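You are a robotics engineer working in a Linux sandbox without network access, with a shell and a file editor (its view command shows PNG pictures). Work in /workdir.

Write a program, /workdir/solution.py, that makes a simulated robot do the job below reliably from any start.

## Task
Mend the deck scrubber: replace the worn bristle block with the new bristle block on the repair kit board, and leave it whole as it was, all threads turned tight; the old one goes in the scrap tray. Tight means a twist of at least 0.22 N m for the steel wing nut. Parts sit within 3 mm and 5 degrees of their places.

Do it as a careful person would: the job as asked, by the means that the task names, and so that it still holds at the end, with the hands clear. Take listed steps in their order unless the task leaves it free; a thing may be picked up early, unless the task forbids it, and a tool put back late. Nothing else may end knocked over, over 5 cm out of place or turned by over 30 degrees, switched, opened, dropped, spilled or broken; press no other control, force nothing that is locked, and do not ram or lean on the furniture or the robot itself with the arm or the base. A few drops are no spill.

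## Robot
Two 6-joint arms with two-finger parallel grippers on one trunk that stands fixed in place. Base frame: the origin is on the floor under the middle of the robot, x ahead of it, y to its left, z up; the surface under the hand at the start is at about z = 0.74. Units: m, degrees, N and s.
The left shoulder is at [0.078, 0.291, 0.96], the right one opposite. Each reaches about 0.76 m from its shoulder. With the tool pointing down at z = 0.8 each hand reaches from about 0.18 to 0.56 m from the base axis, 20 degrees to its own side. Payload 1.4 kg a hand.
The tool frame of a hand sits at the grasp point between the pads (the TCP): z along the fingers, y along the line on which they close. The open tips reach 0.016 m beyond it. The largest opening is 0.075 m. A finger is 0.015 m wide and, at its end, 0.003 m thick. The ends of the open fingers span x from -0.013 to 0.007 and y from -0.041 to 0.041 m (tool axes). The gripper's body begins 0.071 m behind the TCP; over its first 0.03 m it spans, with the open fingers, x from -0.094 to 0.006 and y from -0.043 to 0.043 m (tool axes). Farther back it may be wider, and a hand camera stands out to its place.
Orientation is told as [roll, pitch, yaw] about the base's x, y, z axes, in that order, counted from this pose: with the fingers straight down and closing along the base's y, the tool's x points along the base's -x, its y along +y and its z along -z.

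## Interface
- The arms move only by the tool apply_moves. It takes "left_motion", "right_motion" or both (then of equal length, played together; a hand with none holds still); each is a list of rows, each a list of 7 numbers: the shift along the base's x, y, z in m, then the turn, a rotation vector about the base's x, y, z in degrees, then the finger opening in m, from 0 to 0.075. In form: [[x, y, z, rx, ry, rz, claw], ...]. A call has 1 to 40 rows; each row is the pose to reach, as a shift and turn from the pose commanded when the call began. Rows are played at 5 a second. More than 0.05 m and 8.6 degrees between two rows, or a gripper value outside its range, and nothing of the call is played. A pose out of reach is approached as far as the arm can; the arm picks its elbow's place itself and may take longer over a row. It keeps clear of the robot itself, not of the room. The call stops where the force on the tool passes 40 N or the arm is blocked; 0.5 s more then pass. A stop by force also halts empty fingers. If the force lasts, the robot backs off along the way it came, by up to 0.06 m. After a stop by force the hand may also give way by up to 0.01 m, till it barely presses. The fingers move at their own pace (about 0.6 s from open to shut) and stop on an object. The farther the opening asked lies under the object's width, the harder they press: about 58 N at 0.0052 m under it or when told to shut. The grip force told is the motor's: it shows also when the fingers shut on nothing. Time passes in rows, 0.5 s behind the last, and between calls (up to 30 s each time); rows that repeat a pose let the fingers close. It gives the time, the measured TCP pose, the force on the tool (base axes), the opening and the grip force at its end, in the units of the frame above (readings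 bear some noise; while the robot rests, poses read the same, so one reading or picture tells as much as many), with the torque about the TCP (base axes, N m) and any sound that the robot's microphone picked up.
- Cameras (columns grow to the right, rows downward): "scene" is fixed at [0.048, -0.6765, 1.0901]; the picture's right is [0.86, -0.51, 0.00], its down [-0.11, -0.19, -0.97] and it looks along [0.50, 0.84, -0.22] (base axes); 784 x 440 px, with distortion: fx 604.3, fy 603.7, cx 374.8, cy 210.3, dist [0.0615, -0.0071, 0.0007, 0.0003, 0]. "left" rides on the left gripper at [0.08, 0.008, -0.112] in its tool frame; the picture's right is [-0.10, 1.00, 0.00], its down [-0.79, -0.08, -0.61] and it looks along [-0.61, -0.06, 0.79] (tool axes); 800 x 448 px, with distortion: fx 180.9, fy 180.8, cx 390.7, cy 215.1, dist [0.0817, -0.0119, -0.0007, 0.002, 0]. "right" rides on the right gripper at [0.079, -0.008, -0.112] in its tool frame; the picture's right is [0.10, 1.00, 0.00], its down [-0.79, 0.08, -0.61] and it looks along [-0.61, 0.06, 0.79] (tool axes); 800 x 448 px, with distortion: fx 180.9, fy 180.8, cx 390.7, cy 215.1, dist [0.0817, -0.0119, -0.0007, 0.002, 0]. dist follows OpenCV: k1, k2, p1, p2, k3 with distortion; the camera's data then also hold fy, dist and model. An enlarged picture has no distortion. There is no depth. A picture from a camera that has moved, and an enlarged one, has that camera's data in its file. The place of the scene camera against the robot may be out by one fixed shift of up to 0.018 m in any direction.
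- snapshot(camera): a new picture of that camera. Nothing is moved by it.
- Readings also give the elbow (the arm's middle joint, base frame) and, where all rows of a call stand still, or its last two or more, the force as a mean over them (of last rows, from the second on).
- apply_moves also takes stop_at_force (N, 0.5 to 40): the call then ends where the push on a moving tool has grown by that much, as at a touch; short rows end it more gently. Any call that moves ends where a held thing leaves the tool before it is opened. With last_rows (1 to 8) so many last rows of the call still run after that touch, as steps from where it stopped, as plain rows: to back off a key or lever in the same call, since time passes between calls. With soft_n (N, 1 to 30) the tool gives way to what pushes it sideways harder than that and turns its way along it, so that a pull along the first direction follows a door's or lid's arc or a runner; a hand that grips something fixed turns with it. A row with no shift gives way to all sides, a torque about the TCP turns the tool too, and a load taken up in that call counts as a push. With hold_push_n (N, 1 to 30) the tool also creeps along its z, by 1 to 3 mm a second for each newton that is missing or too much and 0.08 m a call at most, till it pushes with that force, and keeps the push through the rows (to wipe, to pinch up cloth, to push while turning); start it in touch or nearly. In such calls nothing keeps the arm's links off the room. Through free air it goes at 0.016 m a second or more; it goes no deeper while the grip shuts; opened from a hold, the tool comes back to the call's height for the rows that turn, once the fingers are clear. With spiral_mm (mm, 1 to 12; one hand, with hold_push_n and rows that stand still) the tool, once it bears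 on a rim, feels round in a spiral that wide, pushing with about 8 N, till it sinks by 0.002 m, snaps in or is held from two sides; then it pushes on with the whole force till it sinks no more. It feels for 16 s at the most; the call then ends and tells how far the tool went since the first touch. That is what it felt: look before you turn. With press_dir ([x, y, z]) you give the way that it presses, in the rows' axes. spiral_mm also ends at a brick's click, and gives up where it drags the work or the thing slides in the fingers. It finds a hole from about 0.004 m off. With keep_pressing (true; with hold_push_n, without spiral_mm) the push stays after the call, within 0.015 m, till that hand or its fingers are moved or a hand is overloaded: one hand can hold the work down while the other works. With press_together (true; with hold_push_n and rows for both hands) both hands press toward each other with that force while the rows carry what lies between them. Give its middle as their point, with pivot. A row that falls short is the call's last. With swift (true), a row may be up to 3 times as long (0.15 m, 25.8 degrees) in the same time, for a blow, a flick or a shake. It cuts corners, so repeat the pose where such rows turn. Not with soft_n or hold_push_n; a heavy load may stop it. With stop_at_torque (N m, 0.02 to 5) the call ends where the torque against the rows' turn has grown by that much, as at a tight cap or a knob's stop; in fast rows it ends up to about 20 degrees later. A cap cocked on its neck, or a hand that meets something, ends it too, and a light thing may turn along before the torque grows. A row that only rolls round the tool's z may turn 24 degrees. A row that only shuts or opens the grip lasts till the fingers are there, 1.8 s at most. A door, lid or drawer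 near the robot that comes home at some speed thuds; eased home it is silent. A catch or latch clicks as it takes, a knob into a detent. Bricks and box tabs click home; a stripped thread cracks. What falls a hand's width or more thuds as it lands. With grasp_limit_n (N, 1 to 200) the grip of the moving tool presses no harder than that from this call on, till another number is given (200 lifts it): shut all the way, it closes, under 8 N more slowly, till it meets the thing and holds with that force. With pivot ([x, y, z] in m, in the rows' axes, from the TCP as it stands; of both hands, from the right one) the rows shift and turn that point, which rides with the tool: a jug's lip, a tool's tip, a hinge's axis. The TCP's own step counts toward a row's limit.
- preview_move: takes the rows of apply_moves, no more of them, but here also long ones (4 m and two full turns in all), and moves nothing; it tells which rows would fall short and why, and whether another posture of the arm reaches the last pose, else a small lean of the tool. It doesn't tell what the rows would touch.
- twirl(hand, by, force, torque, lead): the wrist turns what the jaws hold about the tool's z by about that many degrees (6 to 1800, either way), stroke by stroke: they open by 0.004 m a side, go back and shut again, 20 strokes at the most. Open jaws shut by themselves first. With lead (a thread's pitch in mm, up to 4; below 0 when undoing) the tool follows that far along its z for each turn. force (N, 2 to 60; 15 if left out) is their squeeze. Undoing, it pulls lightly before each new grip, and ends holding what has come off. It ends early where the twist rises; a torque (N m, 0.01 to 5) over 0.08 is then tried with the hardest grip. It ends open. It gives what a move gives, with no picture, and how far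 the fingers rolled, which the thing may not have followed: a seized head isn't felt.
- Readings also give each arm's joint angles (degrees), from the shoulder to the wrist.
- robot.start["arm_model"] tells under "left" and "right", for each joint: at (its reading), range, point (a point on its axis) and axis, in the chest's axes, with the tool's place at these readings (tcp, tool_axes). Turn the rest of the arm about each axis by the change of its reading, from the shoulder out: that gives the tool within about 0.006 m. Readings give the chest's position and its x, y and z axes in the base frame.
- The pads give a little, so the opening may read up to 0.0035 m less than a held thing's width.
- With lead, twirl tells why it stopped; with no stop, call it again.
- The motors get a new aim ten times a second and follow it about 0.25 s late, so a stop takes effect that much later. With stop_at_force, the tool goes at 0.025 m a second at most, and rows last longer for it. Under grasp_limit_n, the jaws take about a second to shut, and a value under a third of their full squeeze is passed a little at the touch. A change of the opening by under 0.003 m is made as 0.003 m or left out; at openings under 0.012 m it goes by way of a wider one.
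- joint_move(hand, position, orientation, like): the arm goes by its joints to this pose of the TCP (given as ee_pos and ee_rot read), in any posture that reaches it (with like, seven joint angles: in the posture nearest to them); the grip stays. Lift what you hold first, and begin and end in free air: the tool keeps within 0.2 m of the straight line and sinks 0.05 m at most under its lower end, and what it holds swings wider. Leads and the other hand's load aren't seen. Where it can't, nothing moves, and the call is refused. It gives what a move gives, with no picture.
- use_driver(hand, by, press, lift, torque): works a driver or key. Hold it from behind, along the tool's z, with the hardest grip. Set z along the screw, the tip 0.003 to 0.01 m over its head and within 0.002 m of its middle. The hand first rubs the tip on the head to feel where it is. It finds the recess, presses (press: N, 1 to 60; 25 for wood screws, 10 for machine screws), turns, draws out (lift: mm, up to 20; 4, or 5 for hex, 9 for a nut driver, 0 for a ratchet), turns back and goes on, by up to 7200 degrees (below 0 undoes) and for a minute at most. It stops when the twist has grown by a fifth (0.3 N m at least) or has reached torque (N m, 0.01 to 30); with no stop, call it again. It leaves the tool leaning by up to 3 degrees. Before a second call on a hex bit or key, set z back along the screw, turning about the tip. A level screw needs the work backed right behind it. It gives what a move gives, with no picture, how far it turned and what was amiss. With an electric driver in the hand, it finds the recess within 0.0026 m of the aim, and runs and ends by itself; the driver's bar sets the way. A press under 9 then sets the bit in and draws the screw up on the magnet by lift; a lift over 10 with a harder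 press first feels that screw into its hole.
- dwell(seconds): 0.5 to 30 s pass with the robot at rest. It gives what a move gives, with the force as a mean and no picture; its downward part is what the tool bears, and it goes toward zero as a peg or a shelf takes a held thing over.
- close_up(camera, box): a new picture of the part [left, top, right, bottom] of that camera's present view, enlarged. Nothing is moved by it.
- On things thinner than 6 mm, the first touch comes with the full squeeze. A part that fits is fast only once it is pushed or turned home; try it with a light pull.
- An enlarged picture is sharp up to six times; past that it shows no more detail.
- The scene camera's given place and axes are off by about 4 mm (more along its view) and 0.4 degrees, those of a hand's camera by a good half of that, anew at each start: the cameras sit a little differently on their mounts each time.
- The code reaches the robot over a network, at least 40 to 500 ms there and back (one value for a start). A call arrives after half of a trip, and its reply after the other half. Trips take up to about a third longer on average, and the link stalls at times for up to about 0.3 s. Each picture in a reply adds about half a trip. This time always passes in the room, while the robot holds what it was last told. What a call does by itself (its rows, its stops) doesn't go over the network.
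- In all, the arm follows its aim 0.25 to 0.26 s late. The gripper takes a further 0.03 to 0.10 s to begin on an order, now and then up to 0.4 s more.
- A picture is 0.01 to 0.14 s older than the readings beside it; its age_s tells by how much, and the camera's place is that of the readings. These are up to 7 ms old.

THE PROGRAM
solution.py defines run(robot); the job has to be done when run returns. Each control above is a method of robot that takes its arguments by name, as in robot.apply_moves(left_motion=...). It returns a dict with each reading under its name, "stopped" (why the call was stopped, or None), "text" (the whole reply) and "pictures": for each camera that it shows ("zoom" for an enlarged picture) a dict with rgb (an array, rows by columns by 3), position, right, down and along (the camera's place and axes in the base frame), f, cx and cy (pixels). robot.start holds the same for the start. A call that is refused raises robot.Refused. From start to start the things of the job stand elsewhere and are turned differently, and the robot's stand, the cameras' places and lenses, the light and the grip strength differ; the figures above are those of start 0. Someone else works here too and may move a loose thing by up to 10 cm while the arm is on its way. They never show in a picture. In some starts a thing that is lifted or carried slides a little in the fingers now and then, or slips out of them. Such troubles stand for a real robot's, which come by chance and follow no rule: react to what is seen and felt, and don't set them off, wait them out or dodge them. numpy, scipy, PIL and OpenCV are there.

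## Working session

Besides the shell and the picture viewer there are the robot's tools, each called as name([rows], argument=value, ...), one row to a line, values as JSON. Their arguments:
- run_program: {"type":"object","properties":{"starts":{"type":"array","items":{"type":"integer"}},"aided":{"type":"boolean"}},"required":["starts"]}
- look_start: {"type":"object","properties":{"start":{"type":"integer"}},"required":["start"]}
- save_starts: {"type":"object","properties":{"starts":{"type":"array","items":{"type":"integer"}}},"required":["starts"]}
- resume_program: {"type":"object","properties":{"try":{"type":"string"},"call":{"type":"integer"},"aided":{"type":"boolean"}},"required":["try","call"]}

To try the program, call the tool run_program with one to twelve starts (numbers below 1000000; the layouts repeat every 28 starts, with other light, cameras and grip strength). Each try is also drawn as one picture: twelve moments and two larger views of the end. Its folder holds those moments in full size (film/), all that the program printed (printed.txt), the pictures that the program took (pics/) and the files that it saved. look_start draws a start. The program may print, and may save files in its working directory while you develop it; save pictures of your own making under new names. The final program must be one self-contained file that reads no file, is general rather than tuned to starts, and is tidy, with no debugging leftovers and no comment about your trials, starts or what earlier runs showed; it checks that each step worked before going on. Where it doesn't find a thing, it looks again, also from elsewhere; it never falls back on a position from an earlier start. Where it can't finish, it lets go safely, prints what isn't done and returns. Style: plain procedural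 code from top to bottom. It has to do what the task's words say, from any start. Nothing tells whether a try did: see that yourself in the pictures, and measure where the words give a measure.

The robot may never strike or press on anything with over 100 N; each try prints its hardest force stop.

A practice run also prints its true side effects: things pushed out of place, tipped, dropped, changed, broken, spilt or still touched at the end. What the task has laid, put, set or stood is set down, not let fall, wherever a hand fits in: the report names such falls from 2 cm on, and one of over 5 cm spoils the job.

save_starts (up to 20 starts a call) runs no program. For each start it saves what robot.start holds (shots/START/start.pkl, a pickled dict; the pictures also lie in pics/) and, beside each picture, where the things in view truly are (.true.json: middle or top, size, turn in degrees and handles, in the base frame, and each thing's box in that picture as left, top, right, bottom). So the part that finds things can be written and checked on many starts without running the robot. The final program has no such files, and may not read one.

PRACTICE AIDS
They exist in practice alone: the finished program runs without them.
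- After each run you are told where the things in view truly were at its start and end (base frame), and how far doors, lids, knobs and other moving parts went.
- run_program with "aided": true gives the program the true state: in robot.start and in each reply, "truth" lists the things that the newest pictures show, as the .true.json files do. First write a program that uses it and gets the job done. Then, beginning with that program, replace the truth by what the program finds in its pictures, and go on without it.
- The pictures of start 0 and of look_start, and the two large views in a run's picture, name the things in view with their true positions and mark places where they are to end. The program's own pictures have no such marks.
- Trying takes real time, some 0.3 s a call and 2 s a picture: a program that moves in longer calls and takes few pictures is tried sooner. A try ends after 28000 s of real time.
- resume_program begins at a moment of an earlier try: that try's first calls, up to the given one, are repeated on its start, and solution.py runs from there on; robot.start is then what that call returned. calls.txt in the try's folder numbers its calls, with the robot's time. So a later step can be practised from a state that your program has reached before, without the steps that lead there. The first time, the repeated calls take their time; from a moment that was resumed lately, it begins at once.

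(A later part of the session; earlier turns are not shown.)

```bash
cd /workdir/dev/s; wc -l *.py; cat a_math.py b_model.py
```

```text
   142 a_math.py
    71 b_model.py
   224 c_vision.py
   231 d_arm.py
   188 e_find.py
    14 ed.py
   108 f0_carry.py
   235 f1_nut.py
   204 f2_bar.py
   265 f3_blocks.py
    69 f9_run.py
    11 jumps.py
     3 ov.py
     6 ovs.py
    27 pre.py
     7 rw.py
    20 t1.py
    16 t10.py
     9 t11.py
    30 t12.py
    18 t13.py
    21 t14.py
    30 t15.py
    15 t16.py
    15 t17.py
     9 t2.py
    16 t3.py
    33 t4.py
    35 t5.py
    32 t6.py
    13 t7.py
    16 t8.py
    16 t9.py
    14 undef.py
    70 x_dbg.py
  2233 total
from contextlib import suppress
from types import SimpleNamespace

import cv2
import numpy as np
from scipy.optimize import linprog
from scipy.spatial import ConvexHull
from scipy.spatial.transform import Rotation


class Trouble(Exception):
    """A step did not work."""


# ---------------------------------------------------------------- poses

DOWN = np.diag([-1.0, 1.0, -1.0])
FINGERTIP, TIP_CORNER = (0, 0, 16), (6.3, 0, 16)


def rotation(vector):
    return Rotation.from_rotvec(vector, degrees=True).as_matrix()


def rotation_vector(matrix):
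    return Rotation.from_matrix(matrix).as_rotvec(degrees=True)


def pose(matrix=np.eye(3), point=(0, 0, 0)):
    result = np.eye(4)
    result[:3, :3], result[:3, 3] = matrix, point
    return result


def inverse(T):
    return pose(T[:3, :3].T, -T[:3, :3].T @ T[:3, 3])


def carry(T, points):
    return np.asarray(points, float) @ T[:3, :3].T + T[:3, 3]


def place(x=0, y=0, z=0, yaw=0):
    return pose(rotation([0, 0, yaw]), (x, y, z))


def raised(T, height):
    return place(z=height) @ T


def level(T, height):
    return place(*T[:2, 3], height, heading(T))


def twist(six):
    return pose(rotation(six[3:]), six[:3])


def untwist(T):
    return np.r_[T[:3, 3], rotation_vector(T[:3, :3])]


def difference(A, B):
    """Shift and turn that lead from pose A to pose B, in the outer frame."""
    return np.r_[B[:3, 3] - A[:3, 3], rotation_vector(B[:3, :3] @ A[:3, :3].T)]


def moved(T, six):
    return pose(rotation(six[3:]) @ T[:3, :3], T[:3, 3] + six[:3])


def heading(T):
    return np.degrees(np.arctan2(T[1, 0], T[0, 0]))


def wrap(angle, period=360):
    return (angle + period / 2) % period - period / 2


def square(matrix):
    u, _, vt = np.linalg.svd(matrix)
    return u @ vt


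def tool(point, yaw=0, lean=0, roll=0, at=FINGERTIP):
    """Tool pose with its point `at` on `point`; the fingers' fins face `yaw` and the tips lead by `lean`."""
    R = rotation([0, 0, yaw]) @ rotation([roll, 0, 0]) @ rotation([0, -lean, 0]) @ DOWN
    return pose(R, np.asarray(point, float) - R @ at)


def attitude(T):
    """A tool pose as fingertip, tilt and yaw, which can be blended."""
    x, y, z, w = Rotation.from_matrix(T[:3, :3] @ DOWN).as_quat()
    yaw = wrap(2 * np.degrees(np.arctan2(z, w)))
    return np.r_[carry(T, FINGERTIP), rotation_vector(rotation([0, 0, -yaw]) @ T[:3, :3] @ DOWN)[:2], yaw]


def from_attitude(six):
    R = rotation([0, 0, six[5]]) @ rotation([*six[3:5], 0]) @ DOWN
    return pose(R, six[:3] - R @ FINGERTIP)


# ---------------------------------------------------------------- arm kinematics

JOINTS = [0, 1, 3, 4, 5, 6]


def arm_model(start, name):
    model = start['arm_model'][name]
    chest = pose(square(np.array(start['chest axes']).T), np.array(start['chest position']) * 1000)
    axes = np.array(model['axis'])[JOINTS] @ chest[:3, :3].T
    return SimpleNamespace(
        rest=np.array(model['at'])[JOINTS], limits=np.array(model['range'])[JOINTS],
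        points=carry(chest, np.array(model['point'])[JOINTS] * 1000), axes=axes / np.linalg.norm(axes, axis=1)[:, None],
        tool=chest @ pose(square(np.array(model['tool_axes']).T), np.array(model['tcp']) * 1000))


def forward(arm, angles):
    """Tool pose at these joint angles, and its change per degree of each joint."""
    T, axes, points = np.eye(4), [], []
    for R, axis, point in zip(rotation(arm.axes * (angles - arm.rest)[:, None]), arm.axes, arm.points):
        axes.append(T[:3, :3] @ axis)
        points.append(carry(T, point))
        T = T @ pose(R, point - R @ point)
    T = T @ arm.tool
    return T, np.vstack([np.radians(np.cross(axes, T[:3, 3] - points)).T, np.transpose(axes)])


def backward(arm, goal, angles, limits):
    """Joint angles within the limits for a tool pose, and by how much they miss it."""
    weight = np.array([1, 1, 1, 3, 3, 3])
    for _ in range(40):
        T, J = forward(arm, angles)
        miss = difference(T, goal) * weight
        if np.linalg.norm(miss) < 0.01:
            break
        J = J * weight[:, None]
        step = np.linalg.solve(J.T @ J + 0.003 * np.eye(6), J.T @ miss)
        angles = np.clip(angles + step * min(1, 20 / np.abs(step).max()), *limits.T)
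    return angles, np.linalg.norm(miss)


# ---------------------------------------------------------------- shapes, as lists of convex solids

def solid(points, colour='', edges=True):
    points = np.asarray(points, float)
    hull = ConvexHull(points)
    normals = hull.equations[:, :3]
    found = [(*np.delete(corners, k), i, j) for i, corners in enumerate(hull.simplices)
             for k, j in enumerate(hull.neighbors[i]) if j > i and normals[i] @ normals[j] < 0.99999]
    a, b, i, j = np.transpose(found)
    return SimpleNamespace(
        points=points, planes=np.unique(hull.equations.round(5) + 0.0, axis=0), colour=colour, edges=edges,
        a=points[a], b=points[b], left=normals[i], right=normals[j], sharp=(normals[i] * normals[j]).sum(1) < 0.85)


def prism(outline, bottom, top, colour='', edges=True):
    return solid([(x, y, z) for z in (bottom, top) for x, y in outline], colour, edges)


def cuboid(x0, x1, y0, y1, bottom, top, colour='', edges=True):
    return prism([(x0, y0), (x1, y0), (x1, y1), (x0, y1)], bottom, top, colour, edges)


def post(y, rings, colour=''):
    turns = np.arange(20) * np.pi / 10
    return solid([(r * np.cos(t), y + r * np.sin(t), z) for r, z in rings for t in turns], colour)


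def mirrored(half, y=0):
    return [(x, y + side * width) for x, width in half for side in (-1, 1)]


def block_shape(colour, bristles, height):
    """Origin under the middle of the flange; x points to the end that goes in first."""
    tufts = [(x, y, z) for z, half in ((23.85, [(-19, 15.5), (38, 15.5)]), (height, [(-20.5, 17.5), (39.5, 17.5)]))
             for x, y in mirrored(half)]
    return [prism(mirrored([(-40, 21.5), (37, 21.5), (40, 18.5)]), 0, 5.6, colour),
            cuboid(-20.2, 38.9, -16.45, 16.45, 5.6, 23.85, colour), solid(tufts, bristles, False)]


def finger_shape(opening, margin=0.0):
    """Both fingers in the tool frame: their ends alone, or with a margin the whole gripper as a screen."""
    end = [(6.3, 0.33, 15.6), (6.3, 1.4, 16.1), (6.3, 3, 15.6), (-5.7, 0.33, 15.6), (-5.7, 3, 15.6),
           (6.5, 2.1, -10), (6.5, 7.4, -10), (-32, 2.1, -10), (-32, 4.1, -10)]
    root = end[5:] + [(7, 4, -71), (7, 23, -55), (-95, 4, -71), (-75, 21, -55)]
    pad = np.array([(x, y, z) for x in (-1, 1) for y in (-1, 1) for z in (-1, 1)]) * margin
    pieces = [(np.array(piece)[:, None] + pad).reshape(-1, 3) for piece in ([end, root] if margin else [end])]
    return [solid((piece + (0, opening / 2, 0)) * (1, side, 1), 'dark', not margin) for piece in pieces for side in (-1, 1)]


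PLATE_TOP, BAR_SEAT, BAR_THICK, STUD_TOP, PIN_Y = 11.8, 17.5, 10.95, 39.5, 113.0
SLOTS, SEATED_X, TRAY_FLOOR, TABLE_TOP = (-84, -28, 28, 84), 34.0, 4.0, -9.0
NUT_SEAT, BOARD_LEVEL = BAR_SEAT + BAR_THICK, 749.0

HOLDER = [cuboid(-35.9, 77.8, -122, 122, 0, PLATE_TOP), cuboid(74, 78.7, -122, 122, PLATE_TOP, 21.5),
          post(0, [(4, PLATE_TOP), (4, STUD_TOP - 1.5), (2.8, STUD_TOP)])]
HOLDER += [post(y, [(3, PLATE_TOP), (3, 31.6), (1.9, 33.7)]) for y in (-PIN_Y, PIN_Y)]
HOLDER += [prism(mirrored(half, y), bottom, top) for y in (-112, -56, 0, 56, 112) for half, bottom, top in (
    ([(21.1, 7.6), (25, 9.7), (74, 9.7)], 18.7, 21.45), ([(14.1, 2.8), (18.3, 5.8), (74, 5.8)], PLATE_TOP, 18.7))]
BOARD = [cuboid(-91.1, 118.2, -310, 310, -9, 0, 'wood')]
BOARD += [cuboid(x, x + a, side * 123.65 + side * b, side * 131.2, 0, 5.9) for side in (-1, 1)
          for x, a, b in ((-45, 7.55, -23.85), (-45, 31.4, 0), (87.85, -7.55, -23.85), (87.85, -31.4, 0))]
BAR = [cuboid(-11, 11, -122, 122, 0, BAR_THICK, 'red')]
BAR += [post(y, [(r, BAR_THICK), (r, BAR_THICK + 0.02)], 'dark') for y, r in ((-PIN_Y, 4.5), (0, 5.2), (PIN_Y, 4.5))]
TRAY = [cuboid(*sides, 0, top, 'orange', False) for *sides, top in (
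    (-75, 75, -60, 60, TRAY_FLOOR), (-75, -71, -60, 60, 28), (71, 75, -60, 60, 28), (-75, 75, -60, -56, 28), (-75, 75, 56, 60, 28))]
NUT = [post(0, [(8.5, 0), (8.5, 10.5)])]
NUT += [solid([(x, side * r, z) for x in (-1.9, 1.9) for r, z in ((7.5, 2.5), (7.5, 10.5), (12.7, 20.3), (17.5, 20.5), (19.5, 18), (18.2, 7))])
        for side in (-1, 1)]
NEW_BLOCK, WORN_BLOCK = block_shape('blue', 'gold', 53.5), block_shape('grey', 'grey', 35.5)
```

```bash
cd /workdir/dev/s; cat c_vision.py
```

```text
# ---------------------------------------------------------------- fitting shapes to a picture
# A scene is a list of (shape, pose in the camera's frame).

WIDE_VIEW, WORK_VIEW, LOW_VIEW, TIP_VIEW = [190, 10, 590, 234], [220, 70, 560, 260], [220, 130, 560, 320], [315, 150, 465, 234]
SHADES = dict(red=(16, -7, -9), blue=(-8, -2, 10), gold=(9, 1, -10), orange=(18, -2, -16), wood=(6, 0, -6),
              grey=(-5, -5, -3), dark=(-10, -10, -10))
HUES = dict(red=(358, 12, 0.22), orange=(21, 11, 0.42), gold=(42, 13, 0.5), blue=(217, 15, 0.3), grey=None)


def project(view, points):
    depth = np.maximum(points[..., 2], 0.1)
    x, y = points[..., 0] / depth, points[..., 1] / depth
    if 'dist' in view:
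        k1, k2, p1, p2, k3 = view['dist']
        r2 = x * x + y * y
        gain = 1 + r2 * (k1 + r2 * (k2 + r2 * k3))
        x, y = x * gain + 2 * p1 * x * y + p2 * (r2 + 2 * x * x), y * gain + p1 * (r2 + 2 * y * y) + 2 * p2 * x * y
        x = np.where(r2 > 5.5, 1e3, x)
    return np.stack([view['cx'] + view['f'] * x, view['cy'] + view.get('fy', view['f']) * y], -1)


def camera_pose(view):
    return pose(square(np.array([view['right'], view['down'], view['along']]).T), np.array(view['position']) * 1000)


def in_picture(view, points, border=4):
    pixels, (height, width) = project(view, points), view['rgb'].shape[:2]
    return (points[..., 2] > 20) & (pixels >= border).all(-1) & (pixels < (width - border, height - border)).all(-1)


def tint(view, colour):
    """How much each pixel looks like this colour, from 0 to 1. Dark backgrounds are not grey; glare in the tray is orange."""
    if colour not in view:
        smooth = cv2.GaussianBlur(view['rgb'].astype(np.float32) / 255, (0, 0), 0.8)
        hue, saturation, value = cv2.split(cv2.cvtColor(smooth, cv2.COLOR_RGB2HSV))
        if colour == 'grey':
            ramps = (0.52 - value / np.percentile(value, 90)) / 0.1, (0.07 - saturation * value) / 0.04
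        else:
            middle, width, faintest = HUES[colour]
            ramps = (width - np.abs(wrap(hue - middle))) / 6, (saturation - faintest) / 0.1, (value - 0.12) / 0.06
        image = cv2.morphologyEx(np.clip(np.array(ramps) + 0.5, 0, 1).prod(0), cv2.MORPH_CLOSE, np.ones((9, 9)))
        if colour == 'grey':
            image = cv2.morphologyEx(image, cv2.MORPH_TOPHAT, np.ones((151, 151)))
        if colour == 'orange':
            for blob in cv2.findContours(np.uint8(image > 0.4), cv2.RETR_EXTERNAL, cv2.CHAIN_APPROX_SIMPLE)[0]:
                cv2.fillConvexPoly(image, cv2.convexHull(blob), 1)
        view[colour] = image
    return view[colour]


def lookup(image, pixels):
    u, v = np.rint(pixels[..., 0]).astype(int), np.rint(pixels[..., 1]).astype(int)
    height, width = image.shape
    return np.where((u >= 0) & (u < width) & (v >= 0) & (v < height), image[v.clip(0, height - 1), u.clip(0, width - 1)], 0)


def trace(scene, rays, shrink=0.0):
    """Depth (in ray lengths) and colour of the first solid on each ray from the camera."""
    depth, colour = np.full(len(rays), np.inf), np.full(len(rays), '', 'U8')
    for shape, T in scene:
        eye, local = inverse(T)[:3, 3], rays @ T[:3, :3]
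        for body in shape:
            slope = body.planes[:, :3] @ local.T
            cut = -(body.planes[:, :3] @ eye + body.planes[:, 3] + shrink)[:, None] / np.where(slope == 0, 1e-12, slope)
            enter, leave = np.where(slope < 0, cut, 0).max(0), np.where(slope >= 0, cut, np.inf).min(0)
            hit = (enter < leave) & (enter < depth)
            depth[hit], colour[hit] = enter[hit], body.colour
    return depth, colour


def outline(view, shape, T, screens, gap=6):
    """Points along the visible edges of a shape, and the edges' directions, in the shape's frame."""
    eye, starts, ends = inverse(T)[:3, 3], [], []
    for body in shape:
        if body.edges:
            left, right = ((body.left * (eye - body.a)).sum(1) > 0), ((body.right * (eye - body.a)).sum(1) > 0)
            drawn = (left != right) | (left & right & body.sharp)
            starts.append(body.a[drawn])
            ends.append(body.b[drawn])
    starts, along = np.vstack(starts), np.vstack(ends) - np.vstack(starts)
    lengths = np.linalg.norm(along, axis=1)
    counts = np.ceil(lengths / 0.7).astype(int)
    edge = np.repeat(np.arange(len(counts)), counts)
    stride = along[edge] / counts[edge, None]
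    points = starts[edge] + stride * (np.arange(len(edge)) - (np.cumsum(counts) - counts)[edge] + 0.5)[:, None]
    run = np.linalg.norm(project(view, carry(T, points + stride)) - project(view, carry(T, points)), axis=1)
    seen = np.diff(np.cumsum(run * in_picture(view, carry(T, points))) // gap, prepend=0) > 0
    seen[seen] = trace([(shape, T)] + screens, carry(T, points[seen]), 0.2)[0] >= 1
    return points[seen], (along / lengths[:, None])[edge[seen]]


def rays_through(view, pixels):
    return np.c_[(pixels - (view['cx'], view['cy'])) / view['f'], np.ones(len(pixels))]


def nearest_edges(view, scene, points, directions, reach):
    """For each outline point of the scene's first shape: the picture's edge near it, the way across, and a weight.

    Far off, only the step in colour that the scene foretells counts; close by, any edge that is not against it."""
    if 'smooth' not in view:
        view['smooth'] = cv2.GaussianBlur(np.sqrt(view['rgb'].astype(np.float32) / 255), (0, 0), 0.7)
    pixels = project(view, carry(scene[0][1], points))
    along = project(view, carry(scene[0][1], points + 0.1 * directions)) - pixels
    along /= np.linalg.norm(along, axis=1)[:, None] + 1e-12
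    across = along[:, ::-1] * (-1, 1)
    sides = trace(scene, rays_through(view, np.vstack([pixels + 2 * across, pixels - 2 * across])))[1]
    foretold = np.subtract(*np.array([SHADES.get(side, (0, 0, 0)) for side in sides]).reshape(2, -1, 3)) / 100
    size = np.linalg.norm(foretold, axis=1)

    steps = np.arange(-reach - 1.5, reach + 1.51, 0.5)
    grid = pixels[:, None] + steps[:, None] * across[:, None]
    profile = sum(cv2.remap(view['smooth'], (grid + k * along[:, None]).astype(np.float32), None, cv2.INTER_LINEAR,
                            borderMode=cv2.BORDER_REPLICATE) for k in range(-2, 3))
    change, steps = (profile[:, 4:] - profile[:, :-4]) / 10, steps[3:-3]
    agreed = (change * foretold[:, None]).sum(-1) / (size[:, None] + 1e-9)
    grey = change.mean(-1)
    strength = np.sqrt(grey ** 2 + 3 * ((change - grey[..., None]) ** 2).sum(-1)) * (agreed > -0.004)
    if reach > 4 and np.mean(size > 0.05) > 0.15:
        strength = 1.7 * agreed.clip(0) * (size > 0.05)[:, None]

    before, peak, after = strength[:, :-2], strength[:, 1:-1], strength[:, 2:]
    merit = np.where((peak >= before) & (peak > after), peak * np.exp(-0.5 * (steps / (0.7 * reach)) ** 2), 0)
    best = np.arange(len(points)), merit.argmax(1)
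    before, peak, after = before[best], peak[best], after[best]
    offset = steps[best[1]] + 0.5 * np.clip(0.5 * (before - after) / np.minimum(before - 2 * peak + after, -1e-9), -1, 1)
    return pixels + offset[:, None] * across, across, (merit[best] > 0) * np.clip((peak - 0.004) / 0.03, 0, 1)


def fit(view, shape, T, screens, reaches=(8, 5, 3, 2), spread=(20, 20, 20, 10, 10, 10), riders=()):
    """Pull a shape onto the picture's edges; `spread` is how far (mm, degrees) it may be from T in its own axes.

    Screens and riders may hide it; the riders' poses count from the shape's. Gives the pose, the share of the visible
    outline that lies on edges, and the number of points on that outline."""
    first, stiffness = T, np.diag(1 / np.square(spread, dtype=float))
    for reach in reaches:
        others = screens + [(other, T @ where) for other, where in riders]
        points, directions = outline(view, shape, T, others, 10 if reach > 4 else 6)
        if len(points) < 8:
            return first, 0.0, 0
        found, across, weight = nearest_edges(view, [(shape, T)] + others, points, directions, reach)
        for power in (1, 1, 2, 2):
            misses = [((project(view, carry(T @ twist(step), points)) - found) * across).sum(1)
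                      for step in np.eye(7, 6, -1) * 0.01]
            J = (np.array(misses[1:]) - misses[0]).T / 0.01
            trust = weight / (1 + (misses[0] / (0.3 * reach)) ** 2) ** power
            T = T @ twist(-np.linalg.solve(J.T @ (J * trust[:, None]) + stiffness,
                                           J.T @ (trust * misses[0]) + stiffness @ untwist(inverse(first) @ T)))
    return T, np.mean(np.minimum(2 * weight, 1) * np.exp(-0.5 * (misses[0] / 0.7) ** 2)), len(points)


def best_fit(view, shape, guesses, screens, reaches, spread):
    """The best of the fits from several guesses, and its score."""
    fits = [fit(view, shape, guess, screens, reaches, spread) for guess in guesses]
    return max(fits, key=lambda found: found[1] * found[2] ** 0.5)[:2]


def around(T, distance):
    return [T @ place(x * distance, y * distance) for x, y in ((0, 0), (1, 0), (-1, 0), (0, 1), (0, -1))]


def evidence(view, colour, screens):
    """For each pixel, how much it speaks for this colour; nothing where a known thing is the cause."""
    neutral = 0.58 if colour == 'red' else 0.4
    image = ((tint(view, colour) - neutral) / (1 - neutral)).astype(np.float32)
    for shape, T in screens:
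        for body in shape:
            corners = carry(T, body.points)
            pixels = project(view, corners)[(corners[:, 2] > 5) & (np.abs(project(view, corners)) < 5000).all(1)]
            if body.colour in (colour, 'dark') and len(pixels) > 2:
                cv2.fillConvexPoly(image, cv2.convexHull(pixels.astype(np.int32)), 0)
    return image


def coloured_points(view, shape, T, gap):
    """Points about `gap` apart on those faces of a shape at T that are turned to the camera, by colour."""
    corners = carry(T, np.vstack([body.points for body in shape]))
    sight = 100 * (corners.mean(0) - inverse(view['frame'])[:3, 3])
    eye, sideways = corners.mean(0) - sight, np.linalg.svd(sight[None])[2][1:]
    spans = (corners - corners.mean(0)) @ sideways.T
    grid = np.meshgrid(*[np.arange(low + gap / 2, high, gap) for low, high in zip(spans.min(0), spans.max(0))])
    rays = sight + np.stack(grid, -1).reshape(-1, 2) @ sideways
    depth, colours = trace([(shape, place(*-eye) @ T)], rays)
    return {colour: eye + rays[colours == colour] * depth[colours == colour, None] for colour in HUES if colour in colours}


def lattice(x, y, step):
    """Points on a level, up to x and y from the origin."""
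    return np.stack(np.meshgrid(*[np.arange(-(half // step), half // step + 1) * step for half in (x, y)], [0]), -1).reshape(-1, 3)


def search(view, shape, T, screens, reach, step, turns):
    """Slide a shape about on its level and turn it, to where its colours fit best. Gives the pose and its merit (up to 1)."""
    shifts = lattice(reach, reach, step)[:, None]
    images = {colour: evidence(view, colour, screens) for colour in HUES if any(body.colour == colour for body in shape)}
    size = np.ptp(np.vstack([body.points for body in shape]), axis=0)
    found = []
    for turn in turns:
        turned = place(*T[:3, 3], turn) @ pose(T[:3, :3])
        patches = coloured_points(view, shape, turned, np.sqrt(size[0] * size[1]) / 15)
        score = sum(lookup(images[colour], project(view, carry(view['frame'], points + shifts))).sum(1)
                    for colour, points in patches.items())
        found.append((score.max(), place(*shifts[score.argmax(), 0]) @ turned, sum(map(len, patches.values()))))
    score, T, count = max(found, key=lambda entry: entry[0])
    return T, score / count


def edge_merits(view, shape, T, shifts):
    """For each shift of a shape from T, how well the picture's edges run along its outline."""
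    if 'grain' not in view:
        grey = cv2.GaussianBlur(np.sqrt(view['rgb'].mean(2) / 255), (0, 0), 1)
        slope = np.gradient(grey, axis=1) + 1j * np.gradient(grey, axis=0)
        grain = -slope ** 2 / (np.abs(slope) ** 2 + 0.012 ** 2)
        view['grain'] = cv2.GaussianBlur(grain.real, (0, 0), 1) + 1j * cv2.GaussianBlur(grain.imag, (0, 0), 1)
    seen = view['frame'] @ T
    points, directions = outline(view, shape, seen, [], 4)
    along = (project(view, carry(seen, points + 0.1 * directions)) - project(view, carry(seen, points))) @ (1, 1j)
    grain = lookup(view['grain'], project(view, carry(view['frame'], carry(T, points) + shifts[:, None])))
    return (grain * np.exp(-2j * np.angle(along))).real.sum(1) / (len(points) + 10)


def transformed(shape, T):
    return [solid(carry(T, body.points), body.colour, body.edges) for body in shape]
```

```bash
cd /workdir/dev/s; cat d_arm.py
```

```text
# ---------------------------------------------------------------- the hands: where they truly are, and moving them
# All goals are true tool poses in the holder's frame. Each hand learns from its own camera by how much its joints
# read wrong and where the holder stands (its `belief`: six joint offsets, then the holder's x, y, z and yaw).

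DRIFT, SEEING_NOISE = np.array([0, 0, 0, 0.1, 0.1, 0.2, 1, 1, 1, 0.05]), np.array([0.3] * 3 + [0.15] * 3)


def ask(job, control, **arguments):
    try:
        return getattr(job.robot, control)(**arguments)
    except job.robot.Refused as refusal:
        raise Trouble('the robot refuses: %s' % refusal) from None


def read_pose(hand):
    reply = hand.job.reply
    R = Rotation.from_euler('xyz', reply[hand.name + '_ee_rot'], degrees=True).as_matrix() @ DOWN
    return pose(R, np.array(reply[hand.name + '_ee_pos']) * 1000)


def new_hand(job, name, side):
    hand = SimpleNamespace(name=name, side=side, job=job, arm=arm_model(job.reply, name), belief=np.zeros(10), trim=np.zeros(6),
                           doubt=np.diag(np.square([0, 1.5, 1.5, 3, 3, 3, 0, 0, 0, 0])), mount=None, load=None, claw=75.0, lost=True)
    hand.command = hand.aim = hand.goal = read_pose(hand)
    hand.last_seen = angles(hand)
    return hand


def angles(hand):
    return np.array(hand.job.reply[hand.name + '_joint angles'])[JOINTS]


def opening(hand):
    return hand.job.reply[hand.name + '_gripper_width'] * 1000


def holder_frame(hand):
    return place(*hand.belief[6:])


def true_pose(hand, belief=None):
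    belief = hand.belief if belief is None else belief
    error = inverse(forward(hand.arm, angles(hand))[0]) @ forward(hand.arm, angles(hand) + belief[:6])[0]
    return inverse(place(*belief[6:])) @ read_pose(hand) @ error


def learn(hand, seen):
    """One step of a Kalman filter, from a tool pose that was seen."""
    hand.doubt += np.diag((DRIFT * (1 + np.linalg.norm(angles(hand) - hand.last_seen) / 50)) ** 2)
    hand.last_seen, before = angles(hand), hand.belief
    for _ in range(3):
        now = true_pose(hand)
        J = np.array([difference(now, true_pose(hand, hand.belief + step)) for step in np.eye(10) * 0.01]).T / 0.01
        gain = hand.doubt @ J.T @ np.linalg.inv(J @ hand.doubt @ J.T + np.diag(SEEING_NOISE ** 2))
        hand.belief = before + gain @ (difference(now, seen) + J @ (hand.belief - before))
    hand.doubt = hand.doubt - gain @ J @ hand.doubt


def ease(hand, *goals):
    """How many degrees the elbow stays bent at all these goals; 0 if one is out of reach. A stretched arm is unsteady."""
    limits, least = hand.arm.limits + hand.belief[:6, None] + np.outer([2, 2, 20, 2, 2, 1.5], [1, -1]), 180
    for goal in goals:
        wanted = holder_frame(hand) @ goal
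        seed = np.r_[hand.arm.rest[:5], np.clip(hand.side * attitude(wanted)[5] + 30, -100, 100)]
        joints, miss = backward(hand.arm, wanted, seed, limits)
        if miss > 0.5:
            return 0
        least = min(least, joints[2] - hand.belief[2])
    return least


def play(hand, poses, **options):
    """Play a list of commanded poses. Tells whether the robot stopped early."""
    job = hand.job
    for first in range(0, len(poses), 40):
        options[hand.name + '_motion'] = [[*map(float, difference(hand.command, T) / (1000, 1000, 1000, 1, 1, 1)), hand.claw / 1000]
                                          for T in poses[first:first + 40]]
        job.reply = ask(job, 'apply_moves', **options)
        hand.command = poses[first:first + 40][-1]
        raw(hand)  # DBG
        stopped = job.reply['stopped'] or 'out of reach' in job.reply['text']
        if stopped:
            hand.command = hand.aim = read_pose(hand)
            hand.goal, hand.trim = true_pose(hand), np.zeros(6)
        if hand.load:
            hand.load.pose = true_pose(hand) @ hand.held
            if opening(hand) < hand.width / 2:
                lost, hand.load = hand.load, None
                lost.pose = resting(job, lost, lost.pose)
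                raise lose(lost, 'slipped out of the fingers')
        if stopped:
            return True
    return False


def move(hand, *goals, step=10, turn=6, **options):
    """Go through the goals in rows of at most `step` mm and `turn` degrees."""
    joints, last, poses = angles(hand) + hand.belief[:6], hand.command, []
    for hand.goal in goals:
        wanted = holder_frame(hand) @ hand.goal
        joints = backward(hand.arm, wanted, joints, hand.arm.limits + [-10, 10])[0]
        hand.aim = wanted @ inverse(forward(hand.arm, joints)[0]) @ forward(hand.arm, joints - hand.belief[:6])[0]
        leg = difference(last, moved(hand.aim, hand.trim))
        count = int(max(1, np.ceil(np.linalg.norm(leg[:3]) / step - 0.05), np.ceil(np.linalg.norm(leg[3:]) / turn - 0.05)))
        poses += [moved(last, leg * (k + 1) / count) for k in range(count)]
        last = poses[-1]
    return play(hand, poses, **options)


def way(hand, start, goal, leg=np.inf):
    """Poses that take the fingertips straight from start to goal; the fins never swing past the robot's side."""
    frame = holder_frame(hand)
    a, b = attitude(frame @ start), attitude(frame @ goal)
    count = int(max(np.linalg.norm((b - a)[:3]) // leg, np.linalg.norm((b - a)[3:]) // 7.5)) + 1
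    return [inverse(frame) @ from_attitude(a + (b - a) * (k + 1) / count) for k in range(count)]


def travel(hand, *goals):
    """Go through free air, and back again if something is in the way."""
    hand.trim = np.zeros(6)
    for goal in goals:
        start = true_pose(hand)
        move(hand, *way(hand, start, goal), step=35, turn=8)
        miss = difference(true_pose(hand), goal)
        if np.linalg.norm(miss[:3]) > 18 or np.linalg.norm(miss[3:]) > 7:
            note('BLOCKED', miss, hand.job.reply['text'][-300:].replace('\n', ' '))  # DBG
            move(hand, *way(hand, hand.goal, start), step=35, turn=8)
            raise Trouble('the %s hand does not get where it has to go' % hand.name)
    for _ in range(3):
        if np.linalg.norm(shortfall(hand)[:2]) > 5:
            correct(hand, 0.7)
            move(hand, hand.goal)


def at_least(T, height):
    """The tool pose T with the fingertips at this height at least."""
    return raised(T, max(0, height - carry(T, FINGERTIP)[2]))


def shoulder(hand):
    return carry(inverse(holder_frame(hand)), hand.arm.points[0])


def within_reach(hand, T):
    """The tool pose T, nearer to the shoulder if the reach asks for it."""
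    nearer = [place(*(shoulder(hand) - T[:3, 3])[:2] * share) @ T for share in np.arange(0, 0.3, 0.015)]
    return next((near for near in nearer if ease(hand, near) > 33), T)


def way_up(hand, T):
    """Poses that lead from T to above everything on the board."""
    high = within_reach(hand, at_least(T, 92))
    return [at_least(T, 70), high] if carry(T, FINGERTIP)[2] < 65 and np.abs(high - T)[:2, 3].max() > 1 else [high]


def rise(hand):
    if carry(true_pose(hand), FINGERTIP)[2] < 85:
        travel(hand, *way_up(hand, true_pose(hand)))


def fly(hand, goal):
    """Go to a goal by a way that leads over everything on the board."""
    if np.linalg.norm(difference(true_pose(hand), goal) / (20, 20, np.inf, 15, 15, 15)) > 1:
        rise(hand)
        if carry(goal, FINGERTIP)[2] < 85:
            travel(hand, *way_up(hand, goal)[::-1])
    travel(hand, goal)


def park(hand):
    """Take a hand up and back to its own side."""
    goal = inverse(holder_frame(hand)) @ tool((300, 330 * hand.side, 960), 0, 10)
    if np.linalg.norm(difference(true_pose(hand), goal)) > 30:
        rise(hand)
        travel(hand, goal)


def jaws(hand, claw, force=200):
    hand.claw = claw
    play(hand, [hand.command] * 3, grasp_limit_n=force)
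    return opening(hand)


def shortfall(hand):
    """By how much the soft joints miss their aim, along the holder's axes."""
    return difference(read_pose(hand), hand.aim)[:3] @ holder_frame(hand)[:3, :3]


def correct(hand, gain):
    """Make up for the shortfall in later moves."""
    hand.trim += gain * np.clip(difference(read_pose(hand), hand.aim), -5, 5)


def settle(hand, goal, within=0.6):
    """Creep up on a goal in free air."""
    for _ in range(6):
        move(hand, goal)
        if np.linalg.norm(shortfall(hand) * (1, 1, 0.4)) < within:
            return
        correct(hand, 0.4)


def descend(hand, goal):
    """Come down on a goal in stages, each of which corrects the one before. Tells whether the hand got there."""
    for height, gain in ((11, 0.8), (0, 0.8), (0, 0.6), (0, 0.6)):
        correct(hand, gain)
        move(hand, raised(goal, height), step=5)
        above = true_pose(hand)[2, 3] - goal[2, 3]
        if height == 0 and not 2 < above < 5:
            break
    note('   descend', difference(true_pose(hand), goal)[:3])  # DBG
    return above < 3


def grasp(hand, goal, width, force=200):
    """Come down around a thing and shut the fingers. If they don't meet its width, open them and go back up."""
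    claw, hover = hand.claw, hand.goal
    if descend(hand, goal) and abs(jaws(hand, 0, force) - width) < 1.8:
        return True
    show(hand, 'MISSED')  # DBG
    jaws(hand, claw)
    travel(hand, hover)
    return False


def release(hand, claw, height):
    hand.load = None
    jaws(hand, claw)
    move(hand, raised(hand.goal, height))
```

```bash
cd /workdir/dev/s; cat e_find.py
```

```text
# ---------------------------------------------------------------- looking

def new_part(job, name, shape, T, fixed=False):
    """A thing on the board with its pose in the holder's frame; a fixed one sits in the holder and helps to find it."""
    job.parts[name] = SimpleNamespace(name=name, shape=shape, pose=T, fixed=fixed, lost=False)
    return job.parts[name]


def lose(part, what):
    part.lost, part.fixed = True, False
    return Trouble('the %s %s' % (part.name, what))


def picture(hand, box):
    view = dict(ask(hand.job, 'close_up', camera=hand.name, box=box)['pictures']['zoom'])
    view['frame'] = (inverse(camera_pose(view)) @ read_pose(hand) if hand.mount is None else hand.mount) @ inverse(true_pose(hand))
    return view


def calibrate(hand):
    """Find the open fingertips against the bare table, which tells how the camera sits on its mount."""
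    for y in (190, 100, 280):
        travel(hand, tool((410, y * hand.side, 945), 0, 25))
        view = picture(hand, TIP_VIEW)
        guesses = [guess for distance in (4, 8) for guess in around(view['frame'] @ true_pose(hand), distance)]
        mount, score = best_fit(view, finger_shape(opening(hand)), guesses, [], (40, 24, 14, 8, 5, 3, 2), (4, 4, 4, 0.1, 0.1, 0.1))
        note('mount', hand.name, untwist(inverse(view['frame'] @ true_pose(hand)) @ mount), score)  # DBG
        if score > 0.24:
            hand.mount = mount
            return
    raise Trouble('the %s camera does not show its fingers' % hand.name)


def hand_screens(hand, without=None):
    """What rides with the hand and hides the view."""
    load = [(hand.load.shape, hand.mount @ hand.held)] if hand.load and hand.load is not without else []
    return [(finger_shape(opening(hand), 1.5), hand.mount)] + load


def screens(hand, view, without):
    """Everything known that may hide a part from this hand's camera."""
    parts = [part for part in hand.job.parts.values() if part is not without and part is not hand.load and not part.lost]
    return [(part.shape, view['frame'] @ part.pose) for part in parts] + hand_screens(hand, without)


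def assembly(job):
    return [body for part in job.parts.values() if part.fixed for body in transformed(part.shape, part.pose)]


def register(hand, view, frame, far):
    """Fit the holder and all that sits in it; from far off first along with the board, which it stands a little loose on."""
    fixed, fingers = assembly(hand.job), hand_screens(hand)
    loose = [(part.shape, part.pose) for part in hand.job.parts.values() if not (part.fixed or part.lost or part is hand.load)]
    if far:
        frame = fit(view, fixed + BOARD, frame, fingers, (20, 12, 7), riders=[item for item in loose if item[0] is not hand.job.parts['board'].shape])[0]
    return fit(view, fixed, frame, fingers, (5, 3, 2, 2) if far else (7, 5, 3, 2, 2), riders=loose)


def align(hand, view):
    """Bring the view and the hand's belief into line with how the holder shows in the view. Tells whether it does show."""
    fits = [register(hand, view, view['frame'], False)]
    for guess in around(view['frame'], 5) + around(view['frame'], 11)[1:]:
        fits.append(register(hand, view, guess, True))
        frame, score, count = max(fits, key=lambda found: found[1])
        if len(fits) >= 3 and score > 0.47:
            break
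    note('look', hand.name, difference(true_pose(hand), inverse(frame) @ hand.mount), np.array([f[1] for f in fits]), count)  # DBG
    view['score'] = score  # DBG
    if score > 0.4 and count > 100:
        view['frame'] = frame
        learn(hand, inverse(frame) @ hand.mount)
    record(hand, view)  # DBG
    return view['frame'] is frame


def look(hand, box=WORK_VIEW):
    """A picture of the holder from where the hand is."""
    view = picture(hand, box)
    if not align(hand, view):
        hand.lost = True
        raise Trouble('the %s hand has lost sight of the holder' % hand.name)
    return view


def find_holder(hand):
    """Look for the holder from high up, by its colours and then by its edges."""
    job = hand.job
    for x, y in ((430, 100), (370, 20), (440, 200), (330, 160)):
        travel(hand, inverse(holder_frame(hand)) @ tool((x, y * hand.side, 965), 0, 10))
        view, fingers = picture(hand, WIDE_VIEW), hand_screens(hand)
        T = inverse(holder_frame(hand)) @ place(x + 30, 0, BOARD_LEVEL)
        for reach, step, turns in ((200, 10, range(-90, 91, 6)), (15, 3, range(-8, 9, 2))):
            T, merit = search(view, assembly(job), T, fingers, reach, step, turns)
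        T = holder_frame(hand) @ T
        note('holder', hand.name, T[:3, 3], heading(T), merit)  # DBG
        hand.belief[6:] = *T[:3, 3], heading(T)
        hand.doubt[6:, 6:] += np.diag(np.square([20, 20, 5, 4]))
        view['frame'] = hand.mount @ inverse(true_pose(hand))
        if merit > 0.1 and align(hand, view):
            hand.lost = False
            return view
    raise Trouble('the scrubber is nowhere to be seen')


def brass(view, slot):
    """How much of a slot shows bright new bristles."""
    points = [(x, slot + y, 52) for x in range(25, 66, 10) for y in (-8, 0, 8)]
    return lookup(tint(view, 'gold'), project(view, carry(view['frame'], points))).mean()


def see(hand, view, part, guesses, spread, reaches=(10, 6, 3, 2)):
    """Fit a part to a view. Gives its pose and the score of the fit."""
    T, score = best_fit(view, part.shape, [view['frame'] @ guess for guess in guesses], screens(hand, view, part), reaches, spread)
    T = inverse(view['frame']) @ T
    note('see', part.name, untwist(T), score)  # DBG
    record(hand, view, part.name, {part.name: T}, score)  # DBG
    return T, score


# ---------------------------------------------------------------- finding loose things

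def heights(job, part, points):
    """How high the other things reach under these points."""
    far = 1e6
    scene = [(other.shape, raised(other.pose, -far)) for other in job.parts.values() if other is not part and not other.lost]
    return np.maximum(far * (1 - trace(scene, np.c_[points[:, :2], np.full(len(points), -far)])[0]), TABLE_TOP)


def resting(job, part, T):
    """The pose in which a part comes to lie when it is let down at T: with its middle as low as its base allows."""
    base = lattice(*part.shape[0].points.max(0)[:2] * 0.88, 3)
    floor = heights(job, part, carry(level(T, 0), base))
    height, along, across = linprog([1, 0, 0], -np.c_[np.ones(len(base)), base[:, :2]], -floor, bounds=(None, None)).x
    return level(T, height) @ pose(rotation(np.degrees(np.arctan([across, -along, 0]))))


def views_of(hand, part):
    """Pictures from above of the place where a part was, and then of the places beside it; each with its place."""
    x, y, _ = part.pose[:3, 3] - shoulder(hand)
    there = place(*part.pose[:2, 3], 0, np.degrees(np.arctan2(y, x)))
    for x, y in ((0, 0), (-30, 70), (-30, -70), (70, 0), (-80, 0)):
        fly(hand, within_reach(hand, there @ tool((x - 20, y, 125 if part.shape is NUT else 155), 0, 15)))
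        view = picture(hand, WIDE_VIEW)
        align(hand, view)
        yield view, there @ place(x, y)


def turn_step(part):
    return 1600 / np.ptp(part.shape[0].points, axis=0).max()


def nearby(hand, view, part, T):
    """Where a part's colours fit best close to T, either way round, and the merit of that."""
    hiding, turns = screens(hand, view, part), np.arange(-4, 5) * 0.3 * turn_step(part)
    return max((search(view, part.shape, T @ place(yaw=flip), hiding, 22, 2, turns) for flip in (0, 180)), key=lambda found: found[1])


def by_colour(hand, view, part, there):
    """Poses in which a coloured part may lie."""
    T = search(view, part.shape, raised(there, 8), screens(hand, view, part), 150, 8, np.arange(0, 360, turn_step(part)))[0]
    found = [nearby(hand, view, part, level(T, height)) for height in (0, 12, 25)]
    note('   merits', np.array([merit for _, merit in found]))  # DBG
    return [resting(hand.job, part, guess) for T, merit in found if merit > 0.2 for guess in around(T, 3)]


def by_edges(hand, view, part, there):
    """Poses in which a small steel part may lie."""
    shifts, found = lattice(60, 60, 1.5), []
    shifts[:, 2] = heights(hand.job, part, there[:3, 3] + shifts)
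    for turn in range(0, 180, 12):
        T = place(*there[:3, 3], turn)
        merits = edge_merits(view, part.shape, T, shifts)
        found.append((merits.max(), place(*shifts[merits.argmax()]) @ T))
    note('   merits', np.array([merit for merit, _ in found]))  # DBG
    return [T for _, T in sorted(found, key=lambda entry: -entry[0])[:8]]


def find(hand, part, means, *seats):
    """Look for a part that is not where it was thought to be; it may also sit in one of these seats."""
    for view, there in views_of(hand, part):
        guesses = [part.pose, *seats, *means(hand, view, part, there)]
        T, score = see(hand, view, part, guesses, (4, 4, 0.5, 1, 1, 4), (8, 5, 3, 2))
        if score > 0.42:
            part.pose, part.lost = T, False
            return
    raise Trouble('the %s is nowhere to be seen' % part.name)
```

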